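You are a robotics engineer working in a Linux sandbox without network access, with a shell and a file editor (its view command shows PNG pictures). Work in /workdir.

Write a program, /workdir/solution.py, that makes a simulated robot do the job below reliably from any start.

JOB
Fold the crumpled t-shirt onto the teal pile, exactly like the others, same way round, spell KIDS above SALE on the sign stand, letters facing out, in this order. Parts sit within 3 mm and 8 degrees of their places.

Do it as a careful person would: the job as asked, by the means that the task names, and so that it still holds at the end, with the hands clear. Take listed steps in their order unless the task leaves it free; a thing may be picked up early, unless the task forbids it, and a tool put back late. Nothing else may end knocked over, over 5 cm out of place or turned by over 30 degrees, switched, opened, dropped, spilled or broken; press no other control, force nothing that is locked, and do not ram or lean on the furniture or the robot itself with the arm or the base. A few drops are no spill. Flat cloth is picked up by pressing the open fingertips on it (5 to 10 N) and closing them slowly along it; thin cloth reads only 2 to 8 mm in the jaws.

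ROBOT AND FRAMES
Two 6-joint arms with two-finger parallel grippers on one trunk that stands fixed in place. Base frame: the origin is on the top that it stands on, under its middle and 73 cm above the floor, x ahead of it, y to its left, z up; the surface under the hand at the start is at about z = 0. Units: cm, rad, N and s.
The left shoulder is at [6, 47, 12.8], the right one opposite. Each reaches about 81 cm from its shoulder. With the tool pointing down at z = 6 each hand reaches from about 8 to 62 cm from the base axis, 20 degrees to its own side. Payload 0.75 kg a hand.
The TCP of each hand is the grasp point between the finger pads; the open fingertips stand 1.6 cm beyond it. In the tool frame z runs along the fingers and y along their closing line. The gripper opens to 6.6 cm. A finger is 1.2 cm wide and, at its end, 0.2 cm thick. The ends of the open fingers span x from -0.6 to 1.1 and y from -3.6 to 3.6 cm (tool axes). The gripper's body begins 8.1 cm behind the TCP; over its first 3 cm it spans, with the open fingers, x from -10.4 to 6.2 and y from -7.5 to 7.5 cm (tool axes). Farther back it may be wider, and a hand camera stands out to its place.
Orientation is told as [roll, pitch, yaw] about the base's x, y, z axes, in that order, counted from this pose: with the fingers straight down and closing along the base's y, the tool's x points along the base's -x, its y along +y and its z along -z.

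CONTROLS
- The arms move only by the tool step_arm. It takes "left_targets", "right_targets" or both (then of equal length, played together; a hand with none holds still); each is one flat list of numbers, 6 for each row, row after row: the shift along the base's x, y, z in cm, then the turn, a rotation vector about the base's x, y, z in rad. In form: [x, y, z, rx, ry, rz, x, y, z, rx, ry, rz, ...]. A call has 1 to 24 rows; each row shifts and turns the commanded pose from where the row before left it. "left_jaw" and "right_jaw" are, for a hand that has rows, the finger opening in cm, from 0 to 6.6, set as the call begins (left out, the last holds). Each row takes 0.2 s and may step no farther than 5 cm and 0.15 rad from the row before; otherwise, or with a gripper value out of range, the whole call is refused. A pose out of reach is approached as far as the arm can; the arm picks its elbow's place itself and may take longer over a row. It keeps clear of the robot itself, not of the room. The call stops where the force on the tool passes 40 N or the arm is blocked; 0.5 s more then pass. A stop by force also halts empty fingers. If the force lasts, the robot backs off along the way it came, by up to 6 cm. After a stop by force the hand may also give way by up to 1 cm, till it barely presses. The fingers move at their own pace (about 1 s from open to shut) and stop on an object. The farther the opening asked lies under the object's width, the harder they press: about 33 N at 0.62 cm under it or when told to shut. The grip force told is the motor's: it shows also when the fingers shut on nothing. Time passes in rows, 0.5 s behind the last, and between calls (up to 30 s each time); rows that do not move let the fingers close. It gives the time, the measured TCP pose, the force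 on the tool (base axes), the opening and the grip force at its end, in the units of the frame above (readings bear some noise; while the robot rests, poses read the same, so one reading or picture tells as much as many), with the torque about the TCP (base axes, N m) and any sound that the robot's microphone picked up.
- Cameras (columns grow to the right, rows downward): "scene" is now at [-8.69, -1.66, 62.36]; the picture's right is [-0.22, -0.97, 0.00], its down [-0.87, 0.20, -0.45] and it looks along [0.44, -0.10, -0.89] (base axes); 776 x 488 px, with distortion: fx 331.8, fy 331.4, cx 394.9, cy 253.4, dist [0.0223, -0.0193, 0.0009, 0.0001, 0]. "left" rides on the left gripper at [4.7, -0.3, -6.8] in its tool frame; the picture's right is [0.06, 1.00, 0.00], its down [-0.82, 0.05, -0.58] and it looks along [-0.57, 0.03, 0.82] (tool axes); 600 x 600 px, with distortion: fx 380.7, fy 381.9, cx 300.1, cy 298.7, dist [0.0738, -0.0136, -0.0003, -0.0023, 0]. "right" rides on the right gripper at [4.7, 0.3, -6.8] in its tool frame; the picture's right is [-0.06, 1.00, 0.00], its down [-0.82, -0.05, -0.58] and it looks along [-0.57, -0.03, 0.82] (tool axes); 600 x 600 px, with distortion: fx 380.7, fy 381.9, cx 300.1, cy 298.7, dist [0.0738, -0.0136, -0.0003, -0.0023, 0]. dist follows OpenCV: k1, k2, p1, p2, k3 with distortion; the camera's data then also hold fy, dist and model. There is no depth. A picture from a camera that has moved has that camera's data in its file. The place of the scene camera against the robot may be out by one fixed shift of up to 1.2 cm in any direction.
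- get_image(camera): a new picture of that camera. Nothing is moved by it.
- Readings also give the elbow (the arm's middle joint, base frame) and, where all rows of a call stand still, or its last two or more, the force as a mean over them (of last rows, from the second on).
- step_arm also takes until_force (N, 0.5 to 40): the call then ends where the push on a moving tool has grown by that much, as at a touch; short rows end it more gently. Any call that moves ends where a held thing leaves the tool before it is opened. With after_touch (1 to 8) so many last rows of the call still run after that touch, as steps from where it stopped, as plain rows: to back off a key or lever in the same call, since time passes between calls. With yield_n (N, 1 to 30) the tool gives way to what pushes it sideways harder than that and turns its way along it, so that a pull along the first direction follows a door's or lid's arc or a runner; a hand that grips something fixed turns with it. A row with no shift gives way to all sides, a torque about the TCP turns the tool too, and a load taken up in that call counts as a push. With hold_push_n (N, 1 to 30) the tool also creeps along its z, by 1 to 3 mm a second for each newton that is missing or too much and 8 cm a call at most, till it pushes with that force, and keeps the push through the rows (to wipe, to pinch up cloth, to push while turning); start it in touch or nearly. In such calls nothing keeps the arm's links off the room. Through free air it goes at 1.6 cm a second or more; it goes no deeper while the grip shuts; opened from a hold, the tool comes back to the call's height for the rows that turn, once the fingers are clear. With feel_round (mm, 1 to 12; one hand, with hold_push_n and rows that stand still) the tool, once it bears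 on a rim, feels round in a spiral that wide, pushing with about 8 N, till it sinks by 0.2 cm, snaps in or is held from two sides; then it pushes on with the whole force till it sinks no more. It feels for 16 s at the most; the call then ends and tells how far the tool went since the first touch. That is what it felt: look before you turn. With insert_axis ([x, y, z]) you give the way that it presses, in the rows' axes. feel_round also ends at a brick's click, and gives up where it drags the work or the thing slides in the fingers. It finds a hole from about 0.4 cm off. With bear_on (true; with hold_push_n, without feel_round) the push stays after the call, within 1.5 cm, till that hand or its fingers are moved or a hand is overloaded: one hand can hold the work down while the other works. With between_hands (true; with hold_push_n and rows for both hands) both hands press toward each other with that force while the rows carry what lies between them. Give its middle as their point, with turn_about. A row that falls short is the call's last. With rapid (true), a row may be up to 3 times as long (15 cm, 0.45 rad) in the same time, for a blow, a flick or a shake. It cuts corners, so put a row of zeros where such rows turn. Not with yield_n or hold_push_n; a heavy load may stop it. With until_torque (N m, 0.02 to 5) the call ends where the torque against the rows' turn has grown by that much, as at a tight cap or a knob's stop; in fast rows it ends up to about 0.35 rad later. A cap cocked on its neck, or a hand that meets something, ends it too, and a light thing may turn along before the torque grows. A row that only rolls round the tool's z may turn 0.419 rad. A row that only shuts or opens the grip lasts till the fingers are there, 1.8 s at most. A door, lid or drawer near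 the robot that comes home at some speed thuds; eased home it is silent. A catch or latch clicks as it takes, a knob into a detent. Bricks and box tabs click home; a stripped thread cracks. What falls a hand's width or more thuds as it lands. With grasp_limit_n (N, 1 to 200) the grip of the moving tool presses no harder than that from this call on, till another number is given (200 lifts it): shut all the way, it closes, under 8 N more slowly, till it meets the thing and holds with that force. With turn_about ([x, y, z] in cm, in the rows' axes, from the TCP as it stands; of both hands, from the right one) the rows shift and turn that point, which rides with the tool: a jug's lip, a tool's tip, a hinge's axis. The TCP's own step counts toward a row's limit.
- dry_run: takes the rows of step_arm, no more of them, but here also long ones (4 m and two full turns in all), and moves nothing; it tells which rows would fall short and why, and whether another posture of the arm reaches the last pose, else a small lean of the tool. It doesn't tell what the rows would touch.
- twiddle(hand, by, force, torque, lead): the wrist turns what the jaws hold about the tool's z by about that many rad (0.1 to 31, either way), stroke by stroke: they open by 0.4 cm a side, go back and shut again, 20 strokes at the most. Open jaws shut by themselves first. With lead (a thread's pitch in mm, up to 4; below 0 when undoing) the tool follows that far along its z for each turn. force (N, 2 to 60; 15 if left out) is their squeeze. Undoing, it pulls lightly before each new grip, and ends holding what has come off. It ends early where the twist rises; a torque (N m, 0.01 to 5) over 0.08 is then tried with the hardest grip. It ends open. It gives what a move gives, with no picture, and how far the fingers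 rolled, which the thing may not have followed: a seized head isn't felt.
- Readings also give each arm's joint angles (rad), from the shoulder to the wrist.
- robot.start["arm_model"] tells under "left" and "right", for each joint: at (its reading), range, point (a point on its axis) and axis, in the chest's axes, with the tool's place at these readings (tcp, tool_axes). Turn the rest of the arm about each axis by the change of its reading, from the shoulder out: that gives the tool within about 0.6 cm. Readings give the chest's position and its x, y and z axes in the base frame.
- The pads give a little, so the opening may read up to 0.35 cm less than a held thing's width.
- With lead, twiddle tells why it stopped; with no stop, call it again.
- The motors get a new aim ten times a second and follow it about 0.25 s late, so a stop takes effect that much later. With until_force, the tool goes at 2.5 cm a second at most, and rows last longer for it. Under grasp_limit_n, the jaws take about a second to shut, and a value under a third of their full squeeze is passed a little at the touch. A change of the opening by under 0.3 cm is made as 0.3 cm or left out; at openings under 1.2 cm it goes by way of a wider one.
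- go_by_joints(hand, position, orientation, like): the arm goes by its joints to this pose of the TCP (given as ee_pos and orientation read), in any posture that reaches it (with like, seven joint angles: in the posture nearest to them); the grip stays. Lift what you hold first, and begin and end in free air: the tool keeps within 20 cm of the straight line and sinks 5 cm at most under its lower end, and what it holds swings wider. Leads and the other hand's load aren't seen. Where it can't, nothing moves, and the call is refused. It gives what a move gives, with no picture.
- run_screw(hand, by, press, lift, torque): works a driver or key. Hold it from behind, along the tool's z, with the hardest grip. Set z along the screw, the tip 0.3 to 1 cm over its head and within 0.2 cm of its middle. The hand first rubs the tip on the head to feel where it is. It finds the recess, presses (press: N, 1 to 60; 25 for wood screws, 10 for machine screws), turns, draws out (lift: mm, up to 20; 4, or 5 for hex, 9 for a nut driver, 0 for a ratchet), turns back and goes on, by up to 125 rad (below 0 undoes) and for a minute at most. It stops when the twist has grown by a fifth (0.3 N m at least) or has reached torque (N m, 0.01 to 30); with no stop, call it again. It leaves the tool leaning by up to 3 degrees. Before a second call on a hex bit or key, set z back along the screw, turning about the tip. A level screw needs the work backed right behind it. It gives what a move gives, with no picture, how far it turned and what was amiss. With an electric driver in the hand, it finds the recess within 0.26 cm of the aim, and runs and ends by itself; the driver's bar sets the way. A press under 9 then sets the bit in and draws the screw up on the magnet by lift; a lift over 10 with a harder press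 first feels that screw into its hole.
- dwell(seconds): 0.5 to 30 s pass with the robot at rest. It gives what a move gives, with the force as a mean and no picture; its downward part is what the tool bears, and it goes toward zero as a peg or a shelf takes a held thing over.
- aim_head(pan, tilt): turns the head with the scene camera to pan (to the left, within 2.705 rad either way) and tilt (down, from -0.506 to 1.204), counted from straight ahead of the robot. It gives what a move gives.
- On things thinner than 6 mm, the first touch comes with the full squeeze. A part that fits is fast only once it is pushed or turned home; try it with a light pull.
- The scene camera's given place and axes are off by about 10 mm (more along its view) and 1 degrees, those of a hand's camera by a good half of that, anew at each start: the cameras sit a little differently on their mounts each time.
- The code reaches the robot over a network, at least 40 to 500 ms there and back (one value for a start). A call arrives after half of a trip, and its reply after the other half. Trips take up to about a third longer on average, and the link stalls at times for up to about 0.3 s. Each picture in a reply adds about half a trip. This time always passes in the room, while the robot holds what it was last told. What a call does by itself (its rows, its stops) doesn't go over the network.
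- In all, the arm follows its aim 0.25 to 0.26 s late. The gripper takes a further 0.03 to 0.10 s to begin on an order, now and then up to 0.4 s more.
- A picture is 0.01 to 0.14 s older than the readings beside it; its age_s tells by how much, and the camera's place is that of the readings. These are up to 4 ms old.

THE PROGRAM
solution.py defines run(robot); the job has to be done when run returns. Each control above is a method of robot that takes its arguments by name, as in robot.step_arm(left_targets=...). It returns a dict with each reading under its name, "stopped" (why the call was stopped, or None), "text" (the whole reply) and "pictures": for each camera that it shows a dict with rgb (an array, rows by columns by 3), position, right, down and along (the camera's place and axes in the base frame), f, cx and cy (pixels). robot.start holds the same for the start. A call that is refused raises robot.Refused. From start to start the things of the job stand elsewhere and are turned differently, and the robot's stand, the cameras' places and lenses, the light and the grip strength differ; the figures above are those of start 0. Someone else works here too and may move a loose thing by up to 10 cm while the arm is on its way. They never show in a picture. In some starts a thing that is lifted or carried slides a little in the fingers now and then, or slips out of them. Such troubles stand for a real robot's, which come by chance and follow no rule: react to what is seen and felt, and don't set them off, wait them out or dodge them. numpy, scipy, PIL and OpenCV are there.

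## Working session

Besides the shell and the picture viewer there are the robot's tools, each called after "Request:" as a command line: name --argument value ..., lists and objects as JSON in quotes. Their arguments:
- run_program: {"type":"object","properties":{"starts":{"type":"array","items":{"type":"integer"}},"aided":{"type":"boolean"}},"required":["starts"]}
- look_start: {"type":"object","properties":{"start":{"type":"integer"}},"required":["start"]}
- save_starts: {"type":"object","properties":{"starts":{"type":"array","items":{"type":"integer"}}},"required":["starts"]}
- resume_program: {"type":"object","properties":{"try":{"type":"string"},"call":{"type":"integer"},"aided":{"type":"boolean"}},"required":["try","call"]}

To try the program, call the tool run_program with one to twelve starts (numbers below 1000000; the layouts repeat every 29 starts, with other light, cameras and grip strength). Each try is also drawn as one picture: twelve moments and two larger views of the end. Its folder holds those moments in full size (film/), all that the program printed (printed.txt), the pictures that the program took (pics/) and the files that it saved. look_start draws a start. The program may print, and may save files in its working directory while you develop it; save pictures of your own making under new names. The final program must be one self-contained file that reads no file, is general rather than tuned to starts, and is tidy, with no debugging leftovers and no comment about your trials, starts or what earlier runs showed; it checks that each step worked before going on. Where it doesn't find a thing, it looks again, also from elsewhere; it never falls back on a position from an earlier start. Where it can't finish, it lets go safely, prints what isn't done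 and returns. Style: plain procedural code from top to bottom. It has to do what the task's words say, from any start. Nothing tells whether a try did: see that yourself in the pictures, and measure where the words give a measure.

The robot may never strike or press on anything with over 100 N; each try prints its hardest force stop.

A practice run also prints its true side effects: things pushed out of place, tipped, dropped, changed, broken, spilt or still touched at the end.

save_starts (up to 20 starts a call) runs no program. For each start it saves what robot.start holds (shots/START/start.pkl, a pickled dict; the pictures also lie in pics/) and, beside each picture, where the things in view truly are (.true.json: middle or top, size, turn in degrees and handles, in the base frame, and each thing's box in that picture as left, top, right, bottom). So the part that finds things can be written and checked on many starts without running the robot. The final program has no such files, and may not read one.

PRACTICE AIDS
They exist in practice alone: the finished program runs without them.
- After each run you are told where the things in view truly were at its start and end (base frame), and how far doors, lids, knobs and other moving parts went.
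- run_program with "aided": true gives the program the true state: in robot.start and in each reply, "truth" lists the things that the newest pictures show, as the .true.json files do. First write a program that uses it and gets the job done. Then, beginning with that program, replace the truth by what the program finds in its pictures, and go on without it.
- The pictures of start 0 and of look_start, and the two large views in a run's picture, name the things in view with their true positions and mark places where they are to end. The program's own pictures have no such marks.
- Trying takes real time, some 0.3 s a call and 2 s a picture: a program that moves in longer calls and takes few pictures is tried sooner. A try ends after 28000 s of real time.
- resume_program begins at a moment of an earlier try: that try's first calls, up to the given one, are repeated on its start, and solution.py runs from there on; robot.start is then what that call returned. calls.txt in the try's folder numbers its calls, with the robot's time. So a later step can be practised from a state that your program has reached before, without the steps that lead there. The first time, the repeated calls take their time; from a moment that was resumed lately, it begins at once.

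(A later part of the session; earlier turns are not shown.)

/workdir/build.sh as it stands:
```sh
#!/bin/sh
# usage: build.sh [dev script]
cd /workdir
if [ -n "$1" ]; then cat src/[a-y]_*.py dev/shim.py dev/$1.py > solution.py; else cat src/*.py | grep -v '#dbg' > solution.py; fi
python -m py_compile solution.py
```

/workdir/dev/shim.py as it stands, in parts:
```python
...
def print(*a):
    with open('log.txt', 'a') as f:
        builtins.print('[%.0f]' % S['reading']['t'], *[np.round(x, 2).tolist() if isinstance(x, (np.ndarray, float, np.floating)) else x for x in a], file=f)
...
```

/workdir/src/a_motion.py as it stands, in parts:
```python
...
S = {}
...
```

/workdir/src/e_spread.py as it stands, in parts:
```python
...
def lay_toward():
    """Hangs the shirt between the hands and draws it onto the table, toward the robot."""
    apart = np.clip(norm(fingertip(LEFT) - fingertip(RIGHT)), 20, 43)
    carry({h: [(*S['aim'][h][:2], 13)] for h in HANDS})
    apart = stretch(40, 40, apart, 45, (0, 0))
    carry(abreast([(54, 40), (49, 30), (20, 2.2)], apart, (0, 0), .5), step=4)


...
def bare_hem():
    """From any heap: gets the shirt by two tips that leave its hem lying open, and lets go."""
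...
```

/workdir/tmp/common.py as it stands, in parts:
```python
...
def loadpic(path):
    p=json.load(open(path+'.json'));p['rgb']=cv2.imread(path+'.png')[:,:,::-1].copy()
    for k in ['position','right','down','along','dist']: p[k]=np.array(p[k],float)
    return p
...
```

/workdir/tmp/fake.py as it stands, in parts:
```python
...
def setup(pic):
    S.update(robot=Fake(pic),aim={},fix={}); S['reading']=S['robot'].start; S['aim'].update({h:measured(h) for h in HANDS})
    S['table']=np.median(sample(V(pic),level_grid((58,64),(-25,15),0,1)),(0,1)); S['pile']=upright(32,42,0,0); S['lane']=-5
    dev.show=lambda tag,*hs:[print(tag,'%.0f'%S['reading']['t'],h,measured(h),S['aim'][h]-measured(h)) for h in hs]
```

```bash
cd /workdir && cat src/f_fold.py dev/shim.py dev/r1.py
```

```text
# ---------------------------------------------------------------- folding the shirt

HALF = 9.3


def in_frame(frame, hand, x, y, z, roll=0, lean=0):
    """A hand's pose on its own side of a frame's x axis, rolled and leaning toward that axis."""
    side = SIDE[hand]
    return np.r_[placed([x, side * y, z], frame), frame[3] - side * roll, turned([0, -side * lean], frame[3])]


def mirrored(frame, points):
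    return {h: [in_frame(frame, h, *point) for point in points] for h in HANDS}


def fold_in(hand, frame, length, sleeve):
    """Takes a sleeve or a corner of the hem and lays it over the fold line."""
    side = SIDE[hand]
    across = S['variant'][hand] #dbg
    for attempt in range(3):
        own = own_cells(shirt_cells(), frame) * [1, side]
        if sleeve:
            x = goal = 11.5
            edge = reach = outline(own, 1, x)
        else:
            near = own[norm(own - own[own.sum(1).argmax()]) < 5]
            x, edge = np.percentile(near, 85, 0) - [2.4 if across else 1.3, -.6]
            goal, reach = length - 2, BODY / 2
        held = (1.5 if across else 2.6) + .7 * attempt
        roll = PI / 2 if across else 0
        spot = in_frame(frame, hand, x, edge - held + (0 if across else 2.2), 0, roll)
        if nip({hand: spot}, 4.4, {hand: turned([0, 0 if across else -2.2 * side], frame[3])}, 8):
            break
        let_go([hand])
    else:
        raise Trouble('the edge cannot be picked up')
    start, end = np.array([x, edge - held]), np.array([goal, 2 * HALF - reach + held + sleeve])
    arc = [(*(start + (end - start) * (1 - np.cos(t)) / 2), .4 + .8 * t / PI + .5 * np.sin(t) * (start - end)[1], roll) for t in np.arange(1, 9) * PI / 8]
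    poses = [in_frame(frame, hand, *point) - [0, 0, 0, 0, .07 * i * sleeve, 0] for i, point in enumerate(arc)]
    carry({hand: [tip_at(hand, pose) for pose in poses]}, step=3)
    settle([hand], .4, 1)
    for _ in range(2 * sleeve):
        own = own_cells(shirt_cells(), frame)
        excess = np.mean([outline(own, side, x) for x in range(8, 15)]) - HALF - .3
        print('excess', hand, excess) #dbg
        if excess < .3:
            break
        carry({hand: [S['aim'][hand] + np.r_[turned([0, -side * min(1.7 * excess, 4)], frame[3]), 0, 0, 0, 0]]}, step=1.5)
    show('over', hand) #dbg
    hold([hand], 1, 1.6)
    move(hand, S['aim'][hand] + np.r_[turned([0, -side * 1.5], frame[3]), 4, 0, 0, 0], step=1.5)
    let_go([hand], 3)


def fold_sides(frame, length):
    for hand in HANDS:
        for sleeve in (True, False):
            fold_in(hand, frame, length, sleeve)


def side_grips(frame, x):
    """The frame midway between the side edges at a place along the shirt, and the half width there."""
    own = own_cells(shirt_cells(), frame)
    left, right = (outline(own, side, x, 1.5) for side in (1, -1))
    print('edges', left, right) #dbg
    return shifted(frame, [x, (left - right) / 2, 0]), (left + right) / 2


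def nip_sides(frame, half, roll):
    """Takes all layers at both side edges."""
    follow(mirrored(frame, [(4, 14, 14, roll, .3)]))
    spots = {h: in_frame(frame, h, 0, half - 1.6, 0, roll, .2) for h in HANDS}
    slides = {h: turned([0, -SIDE[h] * np.clip(half - 7.5, 0, 2.4)], frame[3]) for h in HANDS}
    if not nip(spots, 5, slides, 8):
        raise Trouble('the folded edges cannot be picked up')


def fold_across(frame):
    """Turns the collar's half over onto the hem's half, like a page."""
    nip_sides(*side_grips(frame, 5.6), PI)
    carry(mirrored(frame, [(7, 6.6, 5, PI - .3, .5), (11, 6.8, 8.5, PI - .9, .75), (18.5, 6.8, 15, PI - 1.4, .75), (26, 6.8, 20.5, PI / 2, .75),
                           (34, 6.8, 14.5, 1.2, .75), (41, 6.8, 7.5, .5, .75), (44.5, 6.8, 4, 0, .7)]), step=2.5)
    show('over', *HANDS) #dbg
    hold(HANDS, 1, 2)
    follow(mirrored(frame, [(44.5, 11, 6, 0, .7), (42, 14, 14, 0, .6)]), step=2)
    park()


def push_pile(side, goal):
    """Slides the pile to a goal, from its left or its right, by its lowest edge."""
    pile = S['pile']
    run = norm((goal - pile)[:2]) / 3
    a, d = pile[:2], goal[:2]
    b, c = a - side * run * unit(pile[3] + PI / 2), d + side * run * unit(goal[3] + PI / 2)
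    way = [upright(*((1 - t) ** 3 * a + 3 * t * (1 - t) * ((1 - t) * b + t * c) + t ** 3 * d), 0,
                   bearing(side * ((1 - t) ** 2 * (b - a) + 2 * t * (1 - t) * (c - b) + t * t * (d - c))) + PI / 2) for t in np.linspace(0, 1, 9)]
    poses = [np.r_[placed([0, side * y, z], p), p[3] + side * PI / 2, turned([0, -side * .45], p[3])]
             for p, y, z in [(pile, 13, 14), (pile, 13, 2.3)] + [(p, 10.2, 2.3) for p in way] + [(goal, 13, 3), (goal, 14, 14)]]
    rise([LEFT], 16)
    move(LEFT, poses[0], jaw=OPEN)
    move(LEFT, poses[1], step=2.5)
    settle([LEFT], tries=1)
    move(LEFT, *poses[2:-2], step=1.8)
    show('pushed', LEFT) #dbg
    move(LEFT, *poses[-2:], step=2.5)
    park([LEFT])
    S['pile'] = goal


def lay_on_pile(frame):
    """Brings the pile near, hangs the folded shirt by its fold and lays it on the pile, from the collar's end."""
    own = own_cells(shirt_cells(), frame)
    fold = np.percentile(own[abs(own[:, 1]) < 8, 0], 1) - .3
    print('fold', fold, np.percentile(own[abs(own[:, 1]) < 8, 0], 99)) #dbg
    frame, half = side_grips(frame, fold + 2.3)
    push_pile(1, upright(frame[0] - 16, 17, 0, 0))
    truth('folded teal t-shirt') #dbg
    nip_sides(frame, half, 0)
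    carry(mirrored(frame, [(.7, 7, 6, .2, .5), (4.2, 7.3, 14, .7, 1), (7.2, 7.5, 23, 1.2, 1.1), (7.2, 7.5, 29, 1.3, 1.1)]), step=2.5)
    pile = see_pile(look('scene'), 5)
    print('pile', pile, S['pile']) #dbg
    S['pile'] = S['pile'] if pile is None else pile
    carry(mirrored(S['pile'], [(14, 7.5, 29, 1.3, 1.1)]), step=2.5)
    show('hang', *HANDS); look('scene') #dbg
    carry(mirrored(S['pile'], [(13, 7.5, 24, 1.3, 1.1), (4, 7.5, 18.5, 1, 1), (-4, 7.5, 11.5, .5, .8), (-8.7, 7.3, 7, 0, .6)]), step=2)
    show('laid', *HANDS); look('scene') #dbg
    hold(HANDS, 1, 2)
    follow(mirrored(S['pile'], [(-8.7, 10.5, 9.5, 0, .6), (-8, 14, 15, 0, .4)]), step=2)
    park()


import builtins, pickle, time
class Late(Exception): pass
def print(*a):
    with open('log.txt', 'a') as f:
        builtins.print('[%.0f]' % S['reading']['t'], *[np.round(x, 2).tolist() if isinstance(x, (np.ndarray, float, np.floating)) else x for x in a], file=f)
log = print
_send = send
def send(rows, jaw=None, **options):
    if S['reading']['t'] > S.get('until', 1e9):
        raise Late
    r = _send(rows, jaw, **options)
    extra = [l.split('can: ')[-1][:70] for l in r['text'].split('\n') if 'out of reach' in l or 'sound' in l]
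    if r['stopped'] or extra:
        log('STOP', (r['stopped'] or '').replace('the force on the tool passed its limit', 'F').split('(the readings')[0], extra, *[measured(h) for h in rows])
    return r
def show(tag, *hs):
    r = S['reading']
    for h in hs:
        log(tag, h, measured(h), 'w', r[h + '_width'], 'F', r[h + '_wrist_force'], 'aim', S['aim'][h][:3])
def truth(*names):
    T = S['robot'].get_image(camera='scene').get('truth') or []
    for t in T:
        if t['name'] in names:
            log('TRUE', t['name'][:6], {k: v for k, v in t.items() if k not in ('name', 'size', 'box', 'foot_top_z')})
    return T
def init(robot):
    S.update(robot=robot, reading=robot.start, aim={}, fix={})
    S['aim'].update({h: measured(h) for h in HANDS})
def dump(name='S.pkl'):
    pickle.dump({k: v for k, v in S.items() if k not in ('robot', 'reading', 'aim')}, open(name, 'wb'))

def run(robot):
    init(robot)
    calibrate()
    home = S['pile'] = find(see_pile, 'the pile')
    S['lane'] = np.clip(find(see_tray, 'the tray')[:, 1].max() + 22, -4, 0)
    odd = int(S['fix']['scene'][0] * 1000) % 2
    S['variant'] = {LEFT: odd, RIGHT: 1 - odd}
    print('pile', S['pile'], 'lane', S['lane'], S['variant'])
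    dump()
    try:
        carry_stand(STAND_ASIDE, (20, 23), 5.5)
        S['until'] = 330
        frame, length = spread_shirt()
        S['until'] = 1e9
        truth('teal t-shirt')
        fold_sides(frame, length)
        truth('teal t-shirt')
        fold_across(frame)
        truth('teal t-shirt')
        lay_on_pile(frame)
        truth('teal t-shirt', 'folded teal t-shirt')
        push_pile(-1, home)
        truth('teal t-shirt', 'folded teal t-shirt')
    except (Trouble, Late) as t:
        print('TROUBLE', repr(t))
```

```bash
cd /workdir && ./build.sh r1 && wc -l solution.py && cat tmp/fake.py tmp/t.py tmp/dev.py
```

```text
1013 solution.py
from dev import *
import dev
class Fake:
    def __init__(s,pic):
        s.pic=pic; s.t=0
        s.p={'left':np.array([24,44,32.]),'right':np.array([24,-44,32.])}; s.R={h:Rot.identity() for h in s.p}; s.w={h:6.6 for h in s.p}
        s.start=s.read()
    def read(s):
        d=dict(t=s.t,stopped=None,text='')
        for h in s.p: d.update({h+'_ee_pos':s.p[h].copy(),h+'_orientation':s.R[h].as_euler('xyz'),h+'_width':s.w[h],h+'_wrist_force':np.zeros(3)})
        return d
    def step_arm(s,**k):
        for h in s.p:
            if h+'_targets' in k:
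                rows=np.reshape(k[h+'_targets'],(-1,6)); assert 1<=len(rows)<=24
                for r in rows:
                    assert norm(r[:3])<=5 and norm(r[3:])<=.15,(r,h)
                    s.p[h]=s.p[h]+r[:3]; s.R[h]=Rot.from_rotvec(r[3:])*s.R[h]
                if h+'_jaw' in k: s.w[h]=max(k[h+'_jaw'],.5)
        s.t+=.2*len(rows)+.7
        return s.read()
    def get_image(s,camera): return dict(pictures={camera:s.pic})
    def aim_head(s,**k): pass
def setup(pic):
    S.update(robot=Fake(pic),aim={},fix={}); S['reading']=S['robot'].start; S['aim'].update({h:measured(h) for h in HANDS})
    S['table']=np.median(sample(V(pic),level_grid((58,64),(-25,15),0,1)),(0,1)); S['pile']=upright(32,42,0,0); S['lane']=-5
    dev.show=lambda tag,*hs:[print(tag,'%.0f'%S['reading']['t'],h,measured(h),S['aim'][h]-measured(h)) for h in hs]
from fake import *
dev.truth=lambda *a:0
P=lambda s,k:loadpic(f'/workdir/runs/028_start{s}/pics/{k:03d}_scene')
def chk(ways,step,_plan=plan):
    t=_plan(ways,step)
    for h in t:
        bad=[p for p in t[h] if not within_reach(h,p[:3],p[None,4:])[0] and norm(reachable(h,p)-p)>.08 or not within_reach(h,p[:3],reachable(h,p)[None,4:])[0]]
        if bad: print('   BAD',h,len(bad),bad[len(bad)//2])
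    return t
dev.plan=chk
for lane in (0,-4):
    setup(P(24,123)); S['lane']=lane; S['variant']={LEFT:1,RIGHT:0}
    cells=shirt_cells(); hem=find_hem(cells)
    frame,length=spread_pose(cells,*hem)
    if lane==0: fold_sides(frame,length)
    frame[:2]=15.5,lane; frame[3]=0
    S['robot'].pic=loadpic('/workdir/runs/013_start7/pics/172_scene'); dev.side_grips=lambda f,x:(shifted(f,[x,0,0]),9.8)
    fold_across(frame)
    S['robot'].pic=loadpic('/workdir/runs/022_start7/pics/198_scene'); S['pile']=upright(32,51,0,.1)
    lay_on_pile(shifted(frame,[0,0,0]))
    push_pile(-1,upright(32,51,0,0))
    S['robot'].pic=P(24,104); cells=shirt_cells(); hem=find_hem(cells)
    dev.print_shows=lambda g:False
    lay_by_hem(cells,*hem,1.2); print(S['reading']['t'])
    dev.print_shows=lambda g:True
    lay_by_hem(cells,*hem,1.2); print(S['reading']['t'])
    S['robot'].pic=P(14,125); cells=shirt_cells(); hem=find_hem(cells);dev.print_shows=lambda g:False
    lay_by_hem(cells,*hem,1.2); print(S['reading']['t'])
    S['robot'].pic=P(24,104);bare_hem(); print(S['reading']['t'])
import sys,glob,json,pickle
from common import save,grid,loadpic
for f in sorted(glob.glob('/workdir/src/[a-y]_*.py')): exec(open(f).read())
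S.update(aim={},fix={})
def V(p):
    v=dict(p); v['at']=np.array(v['position'],float); v['axes']=np.array([v['right'],v['down'],v['along']],float); return v
def data(s,run='026'): return pickle.load(open(f'/workdir/runs/{run}_start{s}/data.pkl','rb'))
def flip(im): return np.ascontiguousarray(np.clip(im,0,255).astype(np.uint8)[::-1,::-1])
STARTS=[0,1,2,3,4,6,10,14,20,22,24,28]
np.set_printoptions(precision=2,suppress=True,linewidth=200)
def overlay(v,solid,pose,hidden=(),g=.6,k=1):
    im=cv2.resize((255*(v['rgb']/255.)**g).astype(np.uint8),None,fx=k,fy=k,interpolation=cv2.INTER_CUBIC)
    P,_=visible_edges(solid,local(v['at'],pose))
    for u in project(v,placed(P,pose)): cv2.circle(im,tuple(int(t) for t in (u+.5)*k),1,(0,255,0),-1)
    for h in hidden: cv2.polylines(im,[cv2.convexHull((project(v,h)*k).astype(np.int32))],True,(255,255,0))
    return im
```

```bash
cd /workdir/tmp && cat > t2.py <<'E'
from fake import *
dev.truth=lambda *a:0
P=lambda s,k:loadpic(f'/workdir/runs/028_start{s}/pics/{k:03d}_scene')
setup(P(24,104)); S['lane']=-2
import dev
n=[0]
def fh(c):
    n[0]+=1
    return None if n[0]<4 else (1,2)
dev.find_hem=fh
try: bare_hem()
except Trouble as t: print(t)
print(S['reading']['t'])
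lay_toward(); print(S['reading']['t'])
E
python t2.py 2>&1 | tail -20 | cut -c1-200
```

```text
nip 8 left [16.49 12.91  3.4  -1.27  0.    0.  ] [ 0.   0.  -0.5  0.   0.   0. ]
nip 27 right [ 45.66 -21.54   3.4    0.57   0.     0.  ] [ 0.   0.  -0.5  0.   0.   0. ]
nip 43 left [45.91  6.6   3.4  -0.79  0.   -0.  ] [ 0.   0.  -0.5  0.   0.   0. ]
sag 43.0 42.932980069141074 40.53783513846153 2.0
sag 45.0 44.912713700889604 40.53894483861596 0.0
nip 65 left [46.03  6.48  3.4  -0.79  0.    0.  ] [ 0.   0.  -0.5  0.   0.   0. ]
sag 40.4769201018565 40.40796937767216 40.53623944380369 4.5230798981435
sag 45.0 44.91271370088961 40.53894483861596 0.0
nip 87 left [46.03  6.48  3.4  -0.79  0.    0.  ] [ 0.   0.  -0.5  0.   0.   0. ]
sag 40.476920122648245 40.40796937754385 40.53623944580153 4.523079877351755
sag 45.0 44.91271367973511 40.53894484024892 0.0
nip 109 right [ 45.76 -21.45   3.4    0.57   0.    -0.  ] [ 0.   0.  -0.5  0.   0.   0. ]
sag 43.0 42.93298004807732 40.53783514023729 2.0
sag 45.0 44.91271367973511 40.53894484024892 0.0
122.30000000000001
sag 43.0 42.93298004807732 40.53783514023729 2.0
sag 45.0 44.91271367973511 40.53894484024892 0.0
132.10000000000002
```

Request:
run_program --starts '[0,1,3,5,7,10,12,14,17,20,24,28]' --aided true

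```text
start 0: the program ran to its end; ended at 332 s after 192 calls; force stops 0; side effects: none; picture: runs/029_start0/film.png
truly, at the start (base frame, cm): teal t-shirt middle [30.2, 1.9, 3.0], its own corners (two of the hem, then the upper outer ends) [[31.0, -5.2, 0.2], [30.4, 0.3, 0.1], [40.4, 5.5, 0.1], [22.7, -4.1, 0.1]], the middle of its top edge [32.9, 10.6, 0.4], 20% lying open; sign stand middle [34.4, 29.4, 2.7], turned 163.0 degrees; letter block middle [39.9, -30.4, 2.0], turned -87.0 degrees; letter block middle [33.1, -35.6, 2.0], turned -87.0 degrees; letter block middle [39.9, -40.8, 2.0], turned -99.0 degrees; letter block middle [33.1, -25.2, 2.0], turned -83.0 degrees; letter block middle [27.0, -39.8, 1.5], turned -26.0 degrees; letter block middle [39.3, -36.9, 2.0], turned -88.0 degrees; letter block middle [33.1, -30.4, 2.0], turned -99.0 degrees; letter block middle [39.9, -25.2, 2.0], turned -99.0 degrees; letter tray middle [36.5, -33.0, 0.6], turned -90.0 degrees; orange shorts middle [56.7, -37.9, 3.6], its own corners (two of the hem, then the upper outer ends) [[61.5, -41.9, 0.5], [59.5, -30.9, 0.5], [61.8, -29.2, 3.0], [65.8, -42.2, 0.9]], the middle of its top edge [57.5, -29.4, 4.9], 19% lying open; sorting tub middle [56.5, -37.0, 3.0], turned -90.0 degrees
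truly, at the end (base frame, cm): teal t-shirt middle [29.6, -3.5, 1.0], its own corners (two of the hem, then the upper outer ends) [[48.2, 0.0, 0.7], [31.3, -23.6, 2.5], [35.7, -20.6, 0.1], [19.9, 20.3, 0.5]], the middle of its top edge [35.5, 3.4, 0.2], 49% lying open; sign stand middle [9.7, 27.0, 2.7], turned -93.0 degrees; letter block middle [39.9, -30.4, 2.0], turned -87.0 degrees; letter block middle [33.1, -35.6, 2.0], turned -87.0 degrees; letter block middle [39.9, -40.8, 2.0], turned -99.0 degrees; letter block middle [33.1, -25.2, 2.0], turned -83.0 degrees; letter block middle [27.0, -39.8, 1.5], turned -26.0 degrees; letter block middle [39.3, -36.9, 2.0], turned -88.0 degrees; letter block middle [33.1, -30.4, 2.0], turned -99.0 degrees; letter block middle [39.9, -25.2, 2.0], turned -99.0 degrees; letter tray middle [36.5, -33.0, 0.6], turned -90.0 degrees; sorting tub middle [56.5, -37.0, 3.0], turned -90.0 degrees; orange shorts middle [56.7, -37.9, 3.6], its own corners (two of the hem, then the upper outer ends) [[61.5, -41.9, 0.5], [59.5, -30.9, 0.5], [61.8, -29.2, 3.0], [65.8, -42.2, 0.9]], the middle of its top edge [57.5, -29.4, 4.9], 19% lying open

start 1: the program ran to its end; ended at 331 s after 209 calls; force stops 0; side effects: none; picture: runs/029_start1/film.png
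truly, at the start (base frame, cm): teal t-shirt middle [30.2, -3.1, 3.0], its own corners (two of the hem, then the upper outer ends) [[31.0, -10.2, 0.2], [30.4, -4.7, 0.1], [40.4, 0.5, 0.1], [22.7, -9.1, 0.1]], the middle of its top edge [32.9, 5.6, 0.4], 20% lying open; sign stand middle [37.5, 26.5, 2.7], turned -90.0 degrees; letter block middle [37.1, -35.7, 2.0], turned -10.0 degrees; letter block middle [33.1, -40.6, 2.0], turned -87.0 degrees; letter block middle [39.9, -45.8, 2.0], turned -99.0 degrees; letter block middle [33.1, -30.2, 2.0], turned -83.0 degrees; letter block middle [25.1, -45.0, 1.5], turned -104.0 degrees; letter block middle [41.1, -34.5, 2.0], turned 168.0 degrees; letter block middle [33.1, -35.4, 2.0], turned -99.0 degrees; letter block middle [39.9, -30.2, 2.0], turned -99.0 degrees; letter tray middle [36.5, -38.0, 0.6], turned -90.0 degrees; orange shorts middle [56.7, -42.9, 3.6], its own corners (two of the hem, then the upper outer ends) [[61.5, -46.9, 0.5], [59.5, -35.9, 0.5], [61.8, -34.2, 3.0], [65.8, -47.2, 0.9]], the middle of its top edge [57.5, -34.4, 4.9], 19% lying open
truly, at the end (base frame, cm): teal t-shirt middle [30.1, -7.8, 1.0], its own corners (two of the hem, then the upper outer ends) [[44.7, -6.8, 0.7], [28.2, -28.4, 0.2], [43.7, -24.4, 0.2], [18.1, 15.3, 0.8]], the middle of its top edge [37.3, 1.1, 0.2], 52% lying open; sign stand middle [8.6, 26.0, 2.7], turned -89.0 degrees; letter block middle [37.1, -35.7, 2.0], turned -10.0 degrees; letter block middle [33.1, -40.6, 2.0], turned -87.0 degrees; letter block middle [39.9, -45.8, 2.0], turned -99.0 degrees; letter block middle [33.1, -30.2, 2.0], turned -83.0 degrees; letter block middle [25.1, -45.0, 1.5], turned -104.0 degrees; letter block middle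 [41.1, -34.5, 2.0], turned 168.0 degrees; letter block middle [33.1, -35.4, 2.0], turned -99.0 degrees; letter block middle [39.9, -30.2, 2.0], turned -99.0 degrees; letter tray middle [36.5, -38.0, 0.6], turned -90.0 degrees; folded teal t-shirt middle [31.4, 46.3, 3.1], turned -88.0 degrees; folded teal t-shirt middle [31.8, 46.0, 1.0], turned -90.0 degrees; orange shorts middle [56.7, -42.9, 3.6], its own corners (two of the hem, then the upper outer ends) [[61.5, -46.9, 0.5], [59.5, -35.9, 0.5], [61.8, -34.2, 3.0], [65.8, -47.2, 0.9]], the middle of its top edge [57.5, -34.4, 4.9], 19% lying open; sorting tub middle [56.5, -42.0, 3.0], turned -90.0 degrees

start 3: the program ran to its end; ended at 476 s after 298 calls; force stops 1, the hardest at 40 N; side effects: none; picture: runs/029_start3/film.png
truly, at the start (base frame, cm): teal t-shirt middle [32.8, -4.9, 3.0], its own corners (two of the hem, then the upper outer ends) [[32.0, 2.2, 0.2], [32.6, -3.3, 0.1], [22.6, -8.5, 0.1], [40.3, 1.1, 0.1]], the middle of its top edge [30.1, -13.6, 0.4], 20% lying open; sign stand middle [36.2, 25.8, 2.7], turned -87.0 degrees; letter block middle [39.9, -35.4, 2.0], turned -87.0 degrees; letter block middle [33.1, -40.6, 2.0], turned -87.0 degrees; letter block middle [39.9, -45.8, 2.0], turned -99.0 degrees; letter block middle [33.1, -30.2, 2.0], turned -83.0 degrees; letter block middle [27.8, -43.1, 1.5], turned -61.0 degrees; letter block middle [39.9, -40.6, 2.0], turned -83.0 degrees; letter block middle [33.1, -35.4, 2.0], turned -99.0 degrees; letter block middle [39.9, -30.2, 2.0], turned -99.0 degrees; folded teal t-shirt middle [31.9, 46.6, 3.1], turned -88.0 degrees; folded teal t-shirt middle [32.3, 46.3, 1.0], turned -89.0 degrees; letter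 tray middle [36.5, -38.0, 0.6], turned -90.0 degrees; sorting tub middle [56.5, 42.0, 3.0], turned -90.0 degrees; orange shorts middle [56.7, -42.9, 3.6], its own corners (two of the hem, then the upper outer ends) [[61.5, -46.9, 0.5], [59.5, -35.9, 0.5], [61.8, -34.2, 3.0], [65.8, -47.2, 0.9]], the middle of its top edge [57.5, -34.4, 4.9], 19% lying open; sorting tub middle [56.5, -42.0, 3.0], turned -90.0 degrees
truly, at the end (base frame, cm): teal t-shirt middle [30.9, 47.5, 5.5], its own corners (two of the hem, then the upper outer ends) [[44.9, 55.3, 3.8], [37.9, 43.2, 5.1], [35.1, 43.8, 5.2], [34.1, 54.1, 5.1]], the middle of its top edge [37.8, 52.7, 5.8], 31% lying open; sign stand middle [10.8, 27.9, 2.7], turned -90.0 degrees; letter block middle [39.9, -35.4, 2.0], turned -87.0 degrees; letter block middle [33.1, -40.6, 2.0], turned -87.0 degrees; letter block middle [39.9, -45.8, 2.0], turned -99.0 degrees; letter block middle [33.1, -30.2, 2.0], turned -83.0 degrees; letter block middle [27.8, -43.1, 1.5], turned -61.0 degrees; letter block middle [39.9, -40.6, 2.0], turned -83.0 degrees; letter block middle [33.1, -35.4, 2.0], turned -99.0 degrees; letter block middle [39.9, -30.2, 2.0], turned -99.0 degrees; folded teal t-shirt middle [31.6, 46.6, 3.1], turned -86.0 degrees; folded teal t-shirt middle [32.2, 46.3, 1.0], turned -90.0 degrees; letter tray middle [36.5, -38.0, 0.6], turned -90.0 degrees; orange shorts middle [56.7, -42.9, 3.6], its own corners (two of the hem, then the upper outer ends) [[61.5, -46.9, 0.5], [59.5, -35.9, 0.5], [61.8, -34.2, 3.0], [65.8, -47.2, 0.9]], the middle of its top edge [57.5, -34.4, 4.9], 19% lying open; sorting tub middle [56.5, 42.0, 3.0], turned -90.0 degrees; sorting tub middle [56.5, -42.0, 3.0], turned -90.0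 degrees

start 5: the program ran to its end; ended at 330 s after 166 calls; force stops 0; side effects: sale tee is still touched; picture: runs/029_start5/film.png
truly, at the start (base frame, cm): teal t-shirt middle [30.2, 1.9, 3.0], its own corners (two of the hem, then the upper outer ends) [[31.0, -5.2, 0.2], [30.4, 0.3, 0.1], [40.4, 5.5, 0.1], [22.7, -4.1, 0.1]], the middle of its top edge [32.9, 10.6, 0.4], 20% lying open; sign stand middle [37.5, 30.7, 2.7], turned -96.0 degrees; letter block middle [39.9, -30.4, 2.0], turned -87.0 degrees; letter block middle [31.5, -35.2, 2.0], turned 96.0 degrees; letter block middle [39.9, -40.8, 2.0], turned -99.0 degrees; letter block middle [33.1, -25.2, 2.0], turned -83.0 degrees; letter block middle [33.1, -40.8, 2.0], turned -83.0 degrees; letter block middle [39.9, -35.6, 2.0], turned -83.0 degrees; letter block middle [33.1, -30.4, 2.0], turned -99.0 degrees; letter block middle [39.9, -25.2, 2.0], turned -99.0 degrees; letter tray middle [36.5, -33.0, 0.6], turned -90.0 degrees; orange shorts middle [56.7, -37.9, 3.6], its own corners (two of the hem, then the upper outer ends) [[61.5, -41.9, 0.5], [59.5, -30.9, 0.5], [61.8, -29.2, 3.0], [65.8, -42.2, 0.9]], the middle of its top edge [57.5, -29.4, 4.9], 19% lying open; sorting tub middle [56.5, -37.0, 3.0], turned -90.0 degrees
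truly, at the end (base frame, cm): teal t-shirt middle [42.7, 0.5, 0.7], its own corners (two of the hem, then the upper outer ends) [[52.2, 14.5, 1.9], [52.2, -14.8, 1.2], [30.2, -14.7, 2.1], [33.2, 19.6, 1.6]], the middle of its top edge [23.9, 0.8, 0.6], 72% lying open; sign stand middle [8.9, 27.5, 2.7], turned -85.0 degrees; letter block middle [39.9, -30.4, 2.0], turned -87.0 degrees; letter block middle [31.5, -35.2, 2.0], turned 96.0 degrees; letter block middle [39.9, -40.8, 2.0], turned -99.0 degrees; letter block middle [33.1, -25.2, 2.0], turned -83.0 degrees; letter block middle [33.1, -40.8, 2.0], turned -83.0 degrees; letter block middle [39.9, -35.6, 2.0], turned -83.0 degrees; letter block middle [33.1, -30.4, 2.0], turned -99.0 degrees; letter block middle [39.9, -25.2, 2.0], turned -99.0 degrees; folded teal t-shirt middle [32.8, 51.5, 1.0], turned -89.0 degrees; folded teal t-shirt middle [32.4, 51.9, 3.1], turned -88.0 degrees; letter tray middle [36.5, -33.0, 0.6], turned -90.0 degrees; sorting tub middle [60.4, 47.1, 3.0], turned -89.0 degrees; orange shorts middle [56.7, -37.9, 3.6], its own corners (two of the hem, then the upper outer ends) [[61.5, -41.9, 0.5], [59.5, -30.9, 0.5], [61.8, -29.2, 3.0], [65.8, -42.2, 0.9]], the middle of its top edge [57.5, -29.4, 4.9], 19% lying open; sorting tub middle [56.5, -37.0, 3.0], turned -90.0 degrees

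start 7: the program ran to its end; ended at 332 s after 195 calls; force stops 0; side effects: sale tee is still touched; picture: runs/029_start7/film.png
truly, at the start (base frame, cm): teal t-shirt middle [30.2, -8.1, 3.0], its own corners (two of the hem, then the upper outer ends) [[31.0, -15.2, 0.2], [30.4, -9.7, 0.1], [40.4, -4.5, 0.1], [22.7, -14.1, 0.1]], the middle of its top edge [32.9, 0.6, 0.4], 20% lying open; sign stand middle [31.8, 18.2, 2.7], turned -34.0 degrees; letter block middle [37.7, -41.7, 2.0], turned 80.0 degrees; letter block middle [33.1, -45.6, 2.0], turned -87.0 degrees; letter block middle [39.9, -50.8, 2.0], turned -99.0 degrees; letter block middle [33.1, -35.2, 2.0], turned -83.0 degrees; letter block middle [25.7, -50.7, 1.5], turned -174.0 degrees; letter block middle [39.9, -45.6, 2.0], turned -83.0 degrees; letter block middle [33.1, -40.4, 2.0], turned -99.0 degrees; letter block middle [39.9, -35.2, 2.0], turned -99.0 degrees; folded teal t-shirt middle [32.3, 42.5, 3.1], turned -89.0 degrees; folded teal t-shirt middle [32.5, 42.1, 1.0], turned -90.0 degrees; sorting tub middle [60.3, 36.1, 3.0], turned -95.0 degrees; letter tray middle [36.5, -43.0, 0.6], turned -90.0 degrees; orange shorts middle [56.7, -47.9, 3.6], its own corners (two of the hem, then the upper outer ends) [[61.5, -51.9, 0.5], [59.5, -40.9, 0.5], [61.8, -39.2, 3.0], [65.8, -52.2, 0.9]], the middle of its top edge [57.5, -39.4, 4.9], 19% lying open
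truly, at the end (base frame, cm): teal t-shirt middle [31.8, -3.6, 0.8], its own corners (two of the hem, then the upper outer ends) [[51.5, 12.8, 0.2], [52.1, -19.4, 0.8], [19.9, -26.0, 2.2], [18.3, 18.6, 3.1]], the middle of its top edge [31.5, -3.0, 0.6], 70% lying open; sign stand middle [9.2, 27.1, 2.7], turned -93.0 degrees; letter block middle [39.9, -50.8, 2.0], turned -99.0 degrees; letter block middle [33.1, -35.2, 2.0], turned -83.0 degrees; letter block middle [25.7, -50.7, 1.5], turned -174.0 degrees; letter block middle [39.9, -45.6, 2.0], turned -83.0 degrees; letter block middle [33.1, -40.4, 2.0], turned -99.0 degrees; letter block middle [39.9, -35.2, 2.0], turned -99.0 degrees; letter tray middle [36.5, -43.0, 0.6], turned -90.0 degrees; folded teal t-shirt middle [32.5, 42.1, 1.0], turned -90.0 degrees; folded teal t-shirt middle [32.3, 42.5, 3.1], turned -89.0 degrees; sorting tub middle [56.5, -47.0, 3.0], turned -90.0 degrees; orange shorts middle [56.7, -47.9, 3.6], its own corners (two of the hem, then the upper outer ends) [[61.5, -51.9, 0.5], [59.5, -40.9, 0.5], [61.8, -39.2, 3.0], [65.8, -52.2, 0.9]], the middle of its top edge [57.5, -39.4, 4.9], 19% lying open; sorting tub middle [60.3, 36.1, 3.0], turned -95.0 degrees

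start 10: the program ran to its end; ended at 332 s after 180 calls; force stops 0; side effects: sale tee is still touched; picture: runs/029_start10/film.png
truly, at the start (base frame, cm): teal t-shirt middle [30.2, 1.9, 3.0], its own corners (two of the hem, then the upper outer ends) [[31.0, -5.2, 0.2], [30.4, 0.3, 0.1], [40.4, 5.5, 0.1], [22.7, -4.1, 0.1]], the middle of its top edge [32.9, 10.6, 0.4], 20% lying open; sign stand middle [35.3, 30.7, 2.7], turned -79.0 degrees; letter block middle [39.9, -30.4, 2.0], turned -87.0 degrees; letter block middle [33.1, -35.6, 2.0], turned -87.0 degrees; letter block middle [39.9, -40.8, 2.0], turned -99.0 degrees; letter block middle [33.1, -25.2, 2.0], turned -83.0 degrees; letter block middle [25.6, -35.7, 1.5], turned 48.0 degrees; letter block middle [39.9, -35.6, 2.0], turned -83.0 degrees; letter block middle [31.5, -30.7, 2.0], turned -23.0 degrees; letter block middle [39.9, -25.2, 2.0], turned -99.0 degrees; letter tray middle [36.5, -33.0, 0.6], turned -90.0 degrees; orange shorts middle [56.7, -37.9, 3.6], its own corners (two of the hem, then the upper outer ends) [[61.5, -41.9, 0.5], [59.5, -30.9, 0.5], [61.8, -29.2, 3.0], [65.8, -42.2, 0.9]], the middle of its top edge [57.5, -29.4, 4.9], 19% lying open; sorting tub middle [56.5, -37.0, 3.0], turned -90.0 degrees
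truly, at the end (base frame, cm): teal t-shirt middle [38.5, -1.9, 25.7], its own corners (two of the hem, then the upper outer ends) [[40.9, -3.4, 13.3], [43.3, -20.2, 38.6], [34.7, -16.9, 11.8], [41.4, 17.0, 35.9]], the middle of its top edge [37.8, 7.6, 15.6], 24% lying open; sign stand middle [8.7, 27.0, 2.7], turned -88.0 degrees; letter block middle [39.9, -30.4, 2.0], turned -87.0 degrees; letter block middle [33.1, -35.6, 2.0], turned -87.0 degrees; letter block middle [39.9, -40.8, 2.0], turned -99.0 degrees; letter block middle [33.1, -25.2, 2.0], turned -83.0 degrees; letter block middle [25.6, -35.7, 1.5], turned 48.0 degrees; letter block middle [39.9, -35.6, 2.0], turned -83.0 degrees; letter block middle [31.5, -30.7, 2.0], turned -23.0 degrees; letter block middle [39.9, -25.2, 2.0], turned -99.0 degrees; letter tray middle [36.5, -33.0, 0.6], turned -90.0 degrees

start 12: the program ran to its end; ended at 334 s after 207 calls; force stops 0; side effects: sale tee is still touched; picture: runs/029_start12/film.png
truly, at the start (base frame, cm): teal t-shirt middle [30.2, 1.9, 3.0], its own corners (two of the hem, then the upper outer ends) [[31.0, -5.2, 0.2], [30.4, 0.3, 0.1], [40.4, 5.5, 0.1], [22.7, -4.1, 0.1]], the middle of its top edge [32.9, 10.6, 0.4], 20% lying open; sign stand middle [36.2, 28.7, 2.7], turned 173.0 degrees; letter block middle [39.9, -30.4, 2.0], turned -87.0 degrees; letter block middle [33.1, -35.6, 2.0], turned -87.0 degrees; letter block middle [39.9, -40.8, 2.0], turned -99.0 degrees; letter block middle [33.1, -25.2, 2.0], turned -83.0 degrees; letter block middle [26.5, -33.1, 1.5], turned -10.0 degrees; letter block middle [39.9, -35.6, 2.0], turned -83.0 degrees; letter block middle [33.1, -30.4, 2.0],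 turned -99.0 degrees; letter block middle [39.9, -25.2, 2.0], turned -99.0 degrees; letter tray middle [36.5, -33.0, 0.6], turned -90.0 degrees; orange shorts middle [56.7, -37.9, 3.6], its own corners (two of the hem, then the upper outer ends) [[61.5, -41.9, 0.5], [59.5, -30.9, 0.5], [61.8, -29.2, 3.0], [65.8, -42.2, 0.9]], the middle of its top edge [57.5, -29.4, 4.9], 19% lying open; sorting tub middle [56.5, -37.0, 3.0], turned -90.0 degrees
truly, at the end (base frame, cm): teal t-shirt middle [27.6, -2.6, 1.1], its own corners (two of the hem, then the upper outer ends) [[44.9, 10.7, 0.8], [41.3, -17.4, 0.3], [19.5, -23.5, 0.4], [20.9, 21.0, 2.2]], the middle of its top edge [30.3, -2.0, 0.6], 61% lying open; sign stand middle [7.1, 25.1, 2.7], turned -83.0 degrees; letter block middle [39.9, -30.4, 2.0], turned -87.0 degrees; letter block middle [33.1, -35.6, 2.0], turned -87.0 degrees; letter block middle [39.9, -40.8, 2.0], turned -99.0 degrees; letter block middle [33.1, -25.2, 2.0], turned -83.0 degrees; letter block middle [33.1, -30.4, 2.0], turned -99.0 degrees; letter block middle [39.9, -25.2, 2.0], turned -99.0 degrees; letter tray middle [36.5, -33.0, 0.6], turned -90.0 degrees; folded teal t-shirt middle [32.0, 51.0, 1.0], turned -83.0 degrees; folded teal t-shirt middle [31.6, 50.8, 3.1], turned -81.0 degrees; sorting tub middle [56.5, -37.0, 3.0], turned -90.0 degrees; orange shorts middle [56.7, -37.9, 3.6], its own corners (two of the hem, then the upper outer ends) [[61.5, -41.9, 0.5], [59.5, -30.9, 0.5], [61.8, -29.2, 3.0], [65.8, -42.2, 0.9]], the middle of its top edge [57.5, -29.4, 4.9], 19% lying open; sorting tub middle [59.4, 44.1, 3.0], turned -85.0 degrees

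start 14: the program ran to its end; ended at 300 s after 192 calls; force stops 0; side effects: none; picture: runs/029_start14/film.png
truly, at the start (base frame, cm): teal t-shirt middle [30.2, 1.9, 3.0], its own corners (two of the hem, then the upper outer ends) [[31.0, -5.2, 0.2], [30.4, 0.3, 0.1], [40.4, 5.5, 0.1], [22.7, -4.1, 0.1]], the middle of its top edge [32.9, 10.6, 0.4], 20% lying open; sign stand middle [33.4, 31.4, 2.7], turned -91.0 degrees; letter block middle [39.9, -30.4, 2.0], turned -87.0 degrees; letter block middle [35.4, -36.5, 2.0], turned -107.0 degrees; letter block middle [39.9, -40.8, 2.0], turned -99.0 degrees; letter block middle [33.1, -25.2, 2.0], turned -83.0 degrees; letter block middle [33.1, -40.8, 2.0], turned -83.0 degrees; letter block middle [39.9, -35.6, 2.0], turned -83.0 degrees; letter block middle [36.0, -31.4, 2.0], turned -85.0 degrees; letter block middle [39.9, -25.2, 2.0], turned -99.0 degrees; letter tray middle [36.5, -33.0, 0.6], turned -90.0 degrees; orange shorts middle [56.7, -37.9, 3.6], its own corners (two of the hem, then the upper outer ends) [[61.5, -41.9, 0.5], [59.5, -30.9, 0.5], [61.8, -29.2, 3.0], [65.8, -42.2, 0.9]], the middle of its top edge [57.5, -29.4, 4.9], 19% lying open; sorting tub middle [56.5, -37.0, 3.0], turned -90.0 degrees
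truly, at the end (base frame, cm): teal t-shirt middle [42.1, 0.1, 0.9], its own corners (two of the hem, then the upper outer ends) [[55.6, 4.3, 1.9], [56.6, -18.5, 1.9], [28.9, -13.8, 0.1], [42.5, 14.9, 0.1]], the middle of its top edge [23.7, 7.6, 0.4], 68% lying open; sign stand middle [8.7, 27.1, 2.7], turned -90.0 degrees; letter block middle [39.9, -30.4, 2.0], turned -87.0 degrees; letter block middle [35.4, -36.5, 2.0], turned -107.0 degrees; letter block middle [39.9, -40.8, 2.0], turned -99.0 degrees; letter block middle [33.1, -25.2, 2.0], turned -83.0 degrees; letter block middle [33.1, -40.8, 2.0], turned -83.0 degrees; letter block middle [39.9, -35.6, 2.0], turned -83.0 degrees; letter block middle [36.0, -31.4, 2.0], turned -85.0 degrees; letter block middle [39.9, -25.2, 2.0], turned -99.0 degrees; folded teal t-shirt middle [32.3, 51.3, 3.1], turned -89.0 degrees; folded teal t-shirt middle [32.5, 50.9, 1.0], turned -90.0 degrees; letter tray middle [36.5, -33.0, 0.6], turned -90.0 degrees; orange shorts middle [56.7, -37.9, 3.6], its own corners (two of the hem, then the upper outer ends) [[61.5, -41.9, 0.5], [59.5, -30.9, 0.5], [61.8, -29.2, 3.0], [65.8, -42.2, 0.9]], the middle of its top edge [57.5, -29.4, 4.9], 19% lying open; sorting tub middle [56.5, -37.0, 3.0], turned -90.0 degrees

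start 17: the program ran to its end; ended at 331 s after 196 calls; force stops 0; side effects: sale tee is still touched; picture: runs/029_start17/film.png
truly, at the start (base frame, cm): teal t-shirt middle [30.2, 1.9, 3.0], its own corners (two of the hem, then the upper outer ends) [[31.0, -5.2, 0.2], [30.4, 0.3, 0.1], [40.4, 5.5, 0.1], [22.7, -4.1, 0.1]], the middle of its top edge [32.9, 10.6, 0.4], 20% lying open; sign stand middle [37.5, 31.5, 2.7], turned -90.0 degrees; letter block middle [39.9, -30.4, 2.0], turned -87.0 degrees; letter block middle [35.7, -34.1, 2.0], turned 2.0 degrees; letter block middle [39.9, -40.8, 2.0], turned -99.0 degrees; letter block middle [33.1, -25.2, 2.0], turned -83.0 degrees; letter block middle [33.1, -40.8, 2.0], turned -83.0 degrees; letter block middle [39.9, -35.6, 2.0], turned -83.0 degrees; letter block middle [33.1, -30.4, 2.0], turned -99.0 degrees; letter block middle [39.9, -25.2, 2.0], turned -99.0 degrees; letter tray middle [36.5, -33.0, 0.6], turned -90.0 degrees; orange shorts middle [56.7, -37.9, 3.6], its own corners (two of the hem, then the upper outer ends) [[61.5, -41.9, 0.5], [59.5, -30.9, 0.5], [61.8, -29.2, 3.0], [65.8, -42.2, 0.9]], the middle of its top edge [57.5, -29.4, 4.9], 19% lying open; sorting tub middle [56.5, -37.0, 3.0], turned -90.0 degrees
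truly, at the end (base frame, cm): teal t-shirt middle [40.5, 1.7, 20.6], its own corners (two of the hem, then the upper outer ends) [[40.2, -16.3, 40.6], [39.4, -20.9, 10.7], [41.9, 1.4, 0.1], [39.4, 16.0, 39.2]], the middle of its top edge [45.1, 14.0, 15.4], 17% lying open; sign stand middle [9.2, 26.9, 2.7], turned -91.0 degrees; letter block middle [39.9, -30.4, 2.0], turned -87.0 degrees; letter block middle [35.7, -34.1, 2.0], turned 2.0 degrees; letter block middle [39.9, -40.8, 2.0], turned -99.0 degrees; letter block middle [33.1, -25.2, 2.0], turned -83.0 degrees; letter block middle [33.1, -40.8, 2.0], turned -83.0 degrees; letter block middle [39.9, -35.6, 2.0], turned -83.0 degrees; letter block middle [33.1, -30.4, 2.0], turned -99.0 degrees; letter block middle [39.9, -25.2, 2.0], turned -99.0 degrees; letter tray middle [36.5, -33.0, 0.6], turned -90.0 degrees

start 20: the program ran to its end; ended at 466 s after 280 calls; force stops 0; side effects: none; picture: runs/029_start20/film.png
truly, at the start (base frame, cm): teal t-shirt middle [27.8, -4.9, 3.0], its own corners (two of the hem, then the upper outer ends) [[27.0, 2.2, 0.2], [27.6, -3.3, 0.1], [17.6, -8.5, 0.1], [35.3, 1.1, 0.1]], the middle of its top edge [25.1, -13.6, 0.4], 20% lying open; sign stand middle [32.5, 26.5, 2.7], turned -90.0 degrees; letter block middle [34.9, -35.4, 2.0], turned -87.0 degrees; letter block middle [28.1, -40.6, 2.0], turned -87.0 degrees; letter block middle [34.9, -45.8, 2.0], turned -99.0 degrees; letter block middle [28.1, -30.2, 2.0], turned -83.0 degrees; letter block middle [20.2, -36.5, 1.5], turned 123.0 degrees; letter block middle [34.9, -40.6, 2.0], turned -83.0 degrees; letter block middle [28.1, -35.4, 2.0], turned -99.0 degrees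; letter block middle [34.9, -30.2, 2.0], turned -99.0 degrees; letter tray middle [31.5, -38.0, 0.6], turned -90.0 degrees; orange shorts middle [51.7, -42.9, 3.6], its own corners (two of the hem, then the upper outer ends) [[56.5, -46.9, 0.5], [54.5, -35.9, 0.5], [56.8, -34.2, 3.0], [60.8, -47.2, 0.9]], the middle of its top edge [52.5, -34.4, 4.9], 19% lying open; sorting tub middle [51.5, -42.0, 3.0], turned -90.0 degrees
truly, at the end (base frame, cm): teal t-shirt middle [29.5, 47.6, 5.6], its own corners (two of the hem, then the upper outer ends) [[38.9, 54.5, 5.2], [37.9, 35.5, 1.3], [24.7, 39.6, 6.7], [30.2, 54.8, 4.8]], the middle of its top edge [40.1, 45.9, 4.6], 29% lying open; sign stand middle [9.2, 27.4, 2.7], turned -93.0 degrees; letter block middle [34.9, -35.4, 2.0], turned -87.0 degrees; letter block middle [28.1, -40.6, 2.0], turned -87.0 degrees; letter block middle [34.9, -45.8, 2.0], turned -99.0 degrees; letter block middle [28.1, -30.2, 2.0], turned -83.0 degrees; letter block middle [20.2, -36.5, 1.5], turned 123.0 degrees; letter block middle [34.9, -40.6, 2.0], turned -83.0 degrees; letter block middle [28.1, -35.4, 2.0], turned -99.0 degrees; letter block middle [34.9, -30.2, 2.0], turned -99.0 degrees; folded teal t-shirt middle [30.6, 47.6, 3.1], turned -94.0 degrees; folded teal t-shirt middle [30.8, 46.7, 1.0], turned -94.0 degrees; letter tray middle [31.5, -38.0, 0.6], turned -90.0 degrees; orange shorts middle [51.7, -42.9, 3.6], its own corners (two of the hem, then the upper outer ends) [[56.5, -46.9, 0.5], [54.5, -35.9, 0.5], [56.8, -34.2, 3.0], [60.8, -47.2, 0.9]], the middle of its top edge [52.5, -34.4, 4.9], 19% lying open; sorting tub middle [51.5, -42.0, 3.0], turned -90.0 degrees; sorting tub middle [55.4, 37.7, 3.0],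 turned -89.0 degrees

start 24: the program ran to its end; ended at 332 s after 194 calls; force stops 0; side effects: sale tee is still touched; picture: runs/029_start24/film.png
truly, at the start (base frame, cm): teal t-shirt middle [32.8, -9.9, 3.0], its own corners (two of the hem, then the upper outer ends) [[32.0, -2.8, 0.2], [32.6, -8.3, 0.1], [22.6, -13.5, 0.1], [40.3, -3.9, 0.1]], the middle of its top edge [30.1, -18.6, 0.4], 20% lying open; sign stand middle [35.5, 20.9, 2.7], turned -5.0 degrees; letter block middle [39.1, -38.9, 2.0], turned -85.0 degrees; letter block middle [32.4, -44.3, 2.0], turned -85.0 degrees; letter block middle [39.4, -49.3, 2.0], turned -97.0 degrees; letter block middle [32.1, -33.9, 2.0], turned -81.0 degrees; letter block middle [32.6, -49.5, 2.0], turned -81.0 degrees; letter block middle [39.2, -44.1, 2.0], turned -81.0 degrees; letter block middle [34.4, -38.5, 2.0], turned 129.0 degrees; letter block middle [38.9, -33.7, 2.0], turned -97.0 degrees; folded teal t-shirt middle [32.5, 41.0, 3.1], turned -82.0 degrees; letter tray middle [35.7, -41.6, 0.6], turned -88.0 degrees; folded teal t-shirt middle [33.0, 41.1, 1.0], turned -84.0 degrees; orange shorts middle [56.7, -47.9, 3.6], its own corners (two of the hem, then the upper outer ends) [[61.5, -51.9, 0.5], [59.5, -40.9, 0.5], [61.8, -39.2, 3.0], [65.8, -52.2, 0.9]], the middle of its top edge [57.5, -39.4, 4.9], 19% lying open; sorting tub middle [56.5, -47.0, 3.0], turned -90.0 degrees; sorting tub middle [62.4, 32.4, 3.0], turned -92.0 degrees
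truly, at the end (base frame, cm): teal t-shirt middle [7.8, -3.4, 32.7], its own corners (two of the hem, then the upper outer ends) [[11.4, 10.3, 47.3], [10.4, -18.5, 48.4], [9.8, -19.8, 19.5], [7.5, 13.8, 21.1]], the middle of its top edge [4.5, -2.5, 13.7], 21% lying open; sign stand middle [8.2, 26.3, 2.7], turned -84.0 degrees

start 28: the program ran to its end; ended at 333 s after 202 calls; force stops 0; side effects: sale tee is still touched; picture: runs/029_start28/film.png
truly, at the start (base frame, cm): teal t-shirt middle [30.2, -8.1, 3.0], its own corners (two of the hem, then the upper outer ends) [[31.0, -15.2, 0.2], [30.4, -9.7, 0.1], [40.4, -4.5, 0.1], [22.7, -14.1, 0.1]], the middle of its top edge [32.9, 0.6, 0.4], 20% lying open; sign stand middle [33.4, 18.8, 2.7], turned -150.0 degrees; letter block middle [37.6, -39.9, 2.0], turned 37.0 degrees; letter block middle [35.9, -44.8, 2.0], turned 63.0 degrees; letter block middle [39.9, -50.8, 2.0], turned -99.0 degrees; letter block middle [33.1, -35.2, 2.0], turned -83.0 degrees; letter block middle [24.8, -49.8, 1.5], turned -142.0 degrees; letter block middle [39.9, -45.6, 2.0], turned -83.0 degrees; letter block middle [33.1, -40.4, 2.0], turned -99.0 degrees; letter block middle [39.9, -35.2, 2.0], turned -99.0 degrees; folded teal t-shirt middle [33.2, 40.6, 3.1], turned -92.0 degrees; folded teal t-shirt middle [33.4, 39.9, 1.0], turned -93.0 degrees; sorting tub middle [60.1, 34.8, 3.0], turned -94.0 degrees; letter tray middle [36.5, -43.0, 0.6], turned -90.0 degrees; orange shorts middle [56.7, -47.9, 3.6], its own corners (two of the hem, then the upper outer ends) [[61.5, -51.9, 0.5], [59.5, -40.9, 0.5], [61.8, -39.2, 3.0], [65.8, -52.2, 0.9]], the middle of its top edge [57.5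, -39.4, 4.9], 19% lying open; sorting tub middle [56.5, -47.0, 3.0], turned -90.0 degrees
truly, at the end (base frame, cm): teal t-shirt middle [30.1, -4.3, 0.8], its own corners (two of the hem, then the upper outer ends) [[50.3, 10.3, 0.3], [47.0, -21.2, 0.3], [19.9, -25.5, 1.8], [20.0, 17.4, 1.9]], the middle of its top edge [31.4, -3.4, 0.6], 68% lying open; sign stand middle [9.5, 26.3, 2.7], turned -93.0 degrees; letter block middle [35.9, -44.8, 2.0], turned 63.0 degrees; letter block middle [39.9, -50.8, 2.0], turned -99.0 degrees; letter block middle [33.1, -35.2, 2.0], turned -83.0 degrees; letter block middle [24.8, -49.8, 1.5], turned -142.0 degrees; letter block middle [39.9, -45.6, 2.0], turned -83.0 degrees; letter block middle [33.1, -40.4, 2.0], turned -99.0 degrees; letter block middle [39.9, -35.2, 2.0], turned -99.0 degrees; letter tray middle [36.5, -43.0, 0.6], turned -90.0 degrees; folded teal t-shirt middle [33.4, 39.9, 1.0], turned -93.0 degrees; folded teal t-shirt middle [33.2, 40.6, 3.1], turned -92.0 degrees; sorting tub middle [56.5, -47.0, 3.0], turned -90.0 degrees; orange shorts middle [56.7, -47.9, 3.6], its own corners (two of the hem, then the upper outer ends) [[61.5, -51.9, 0.5], [59.5, -40.9, 0.5], [61.8, -39.2, 3.0], [65.8, -52.2, 0.9]], the middle of its top edge [57.5, -39.4, 4.9], 19% lying open; sorting tub middle [60.1, 34.8, 3.0], turned -94.0 degrees
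```

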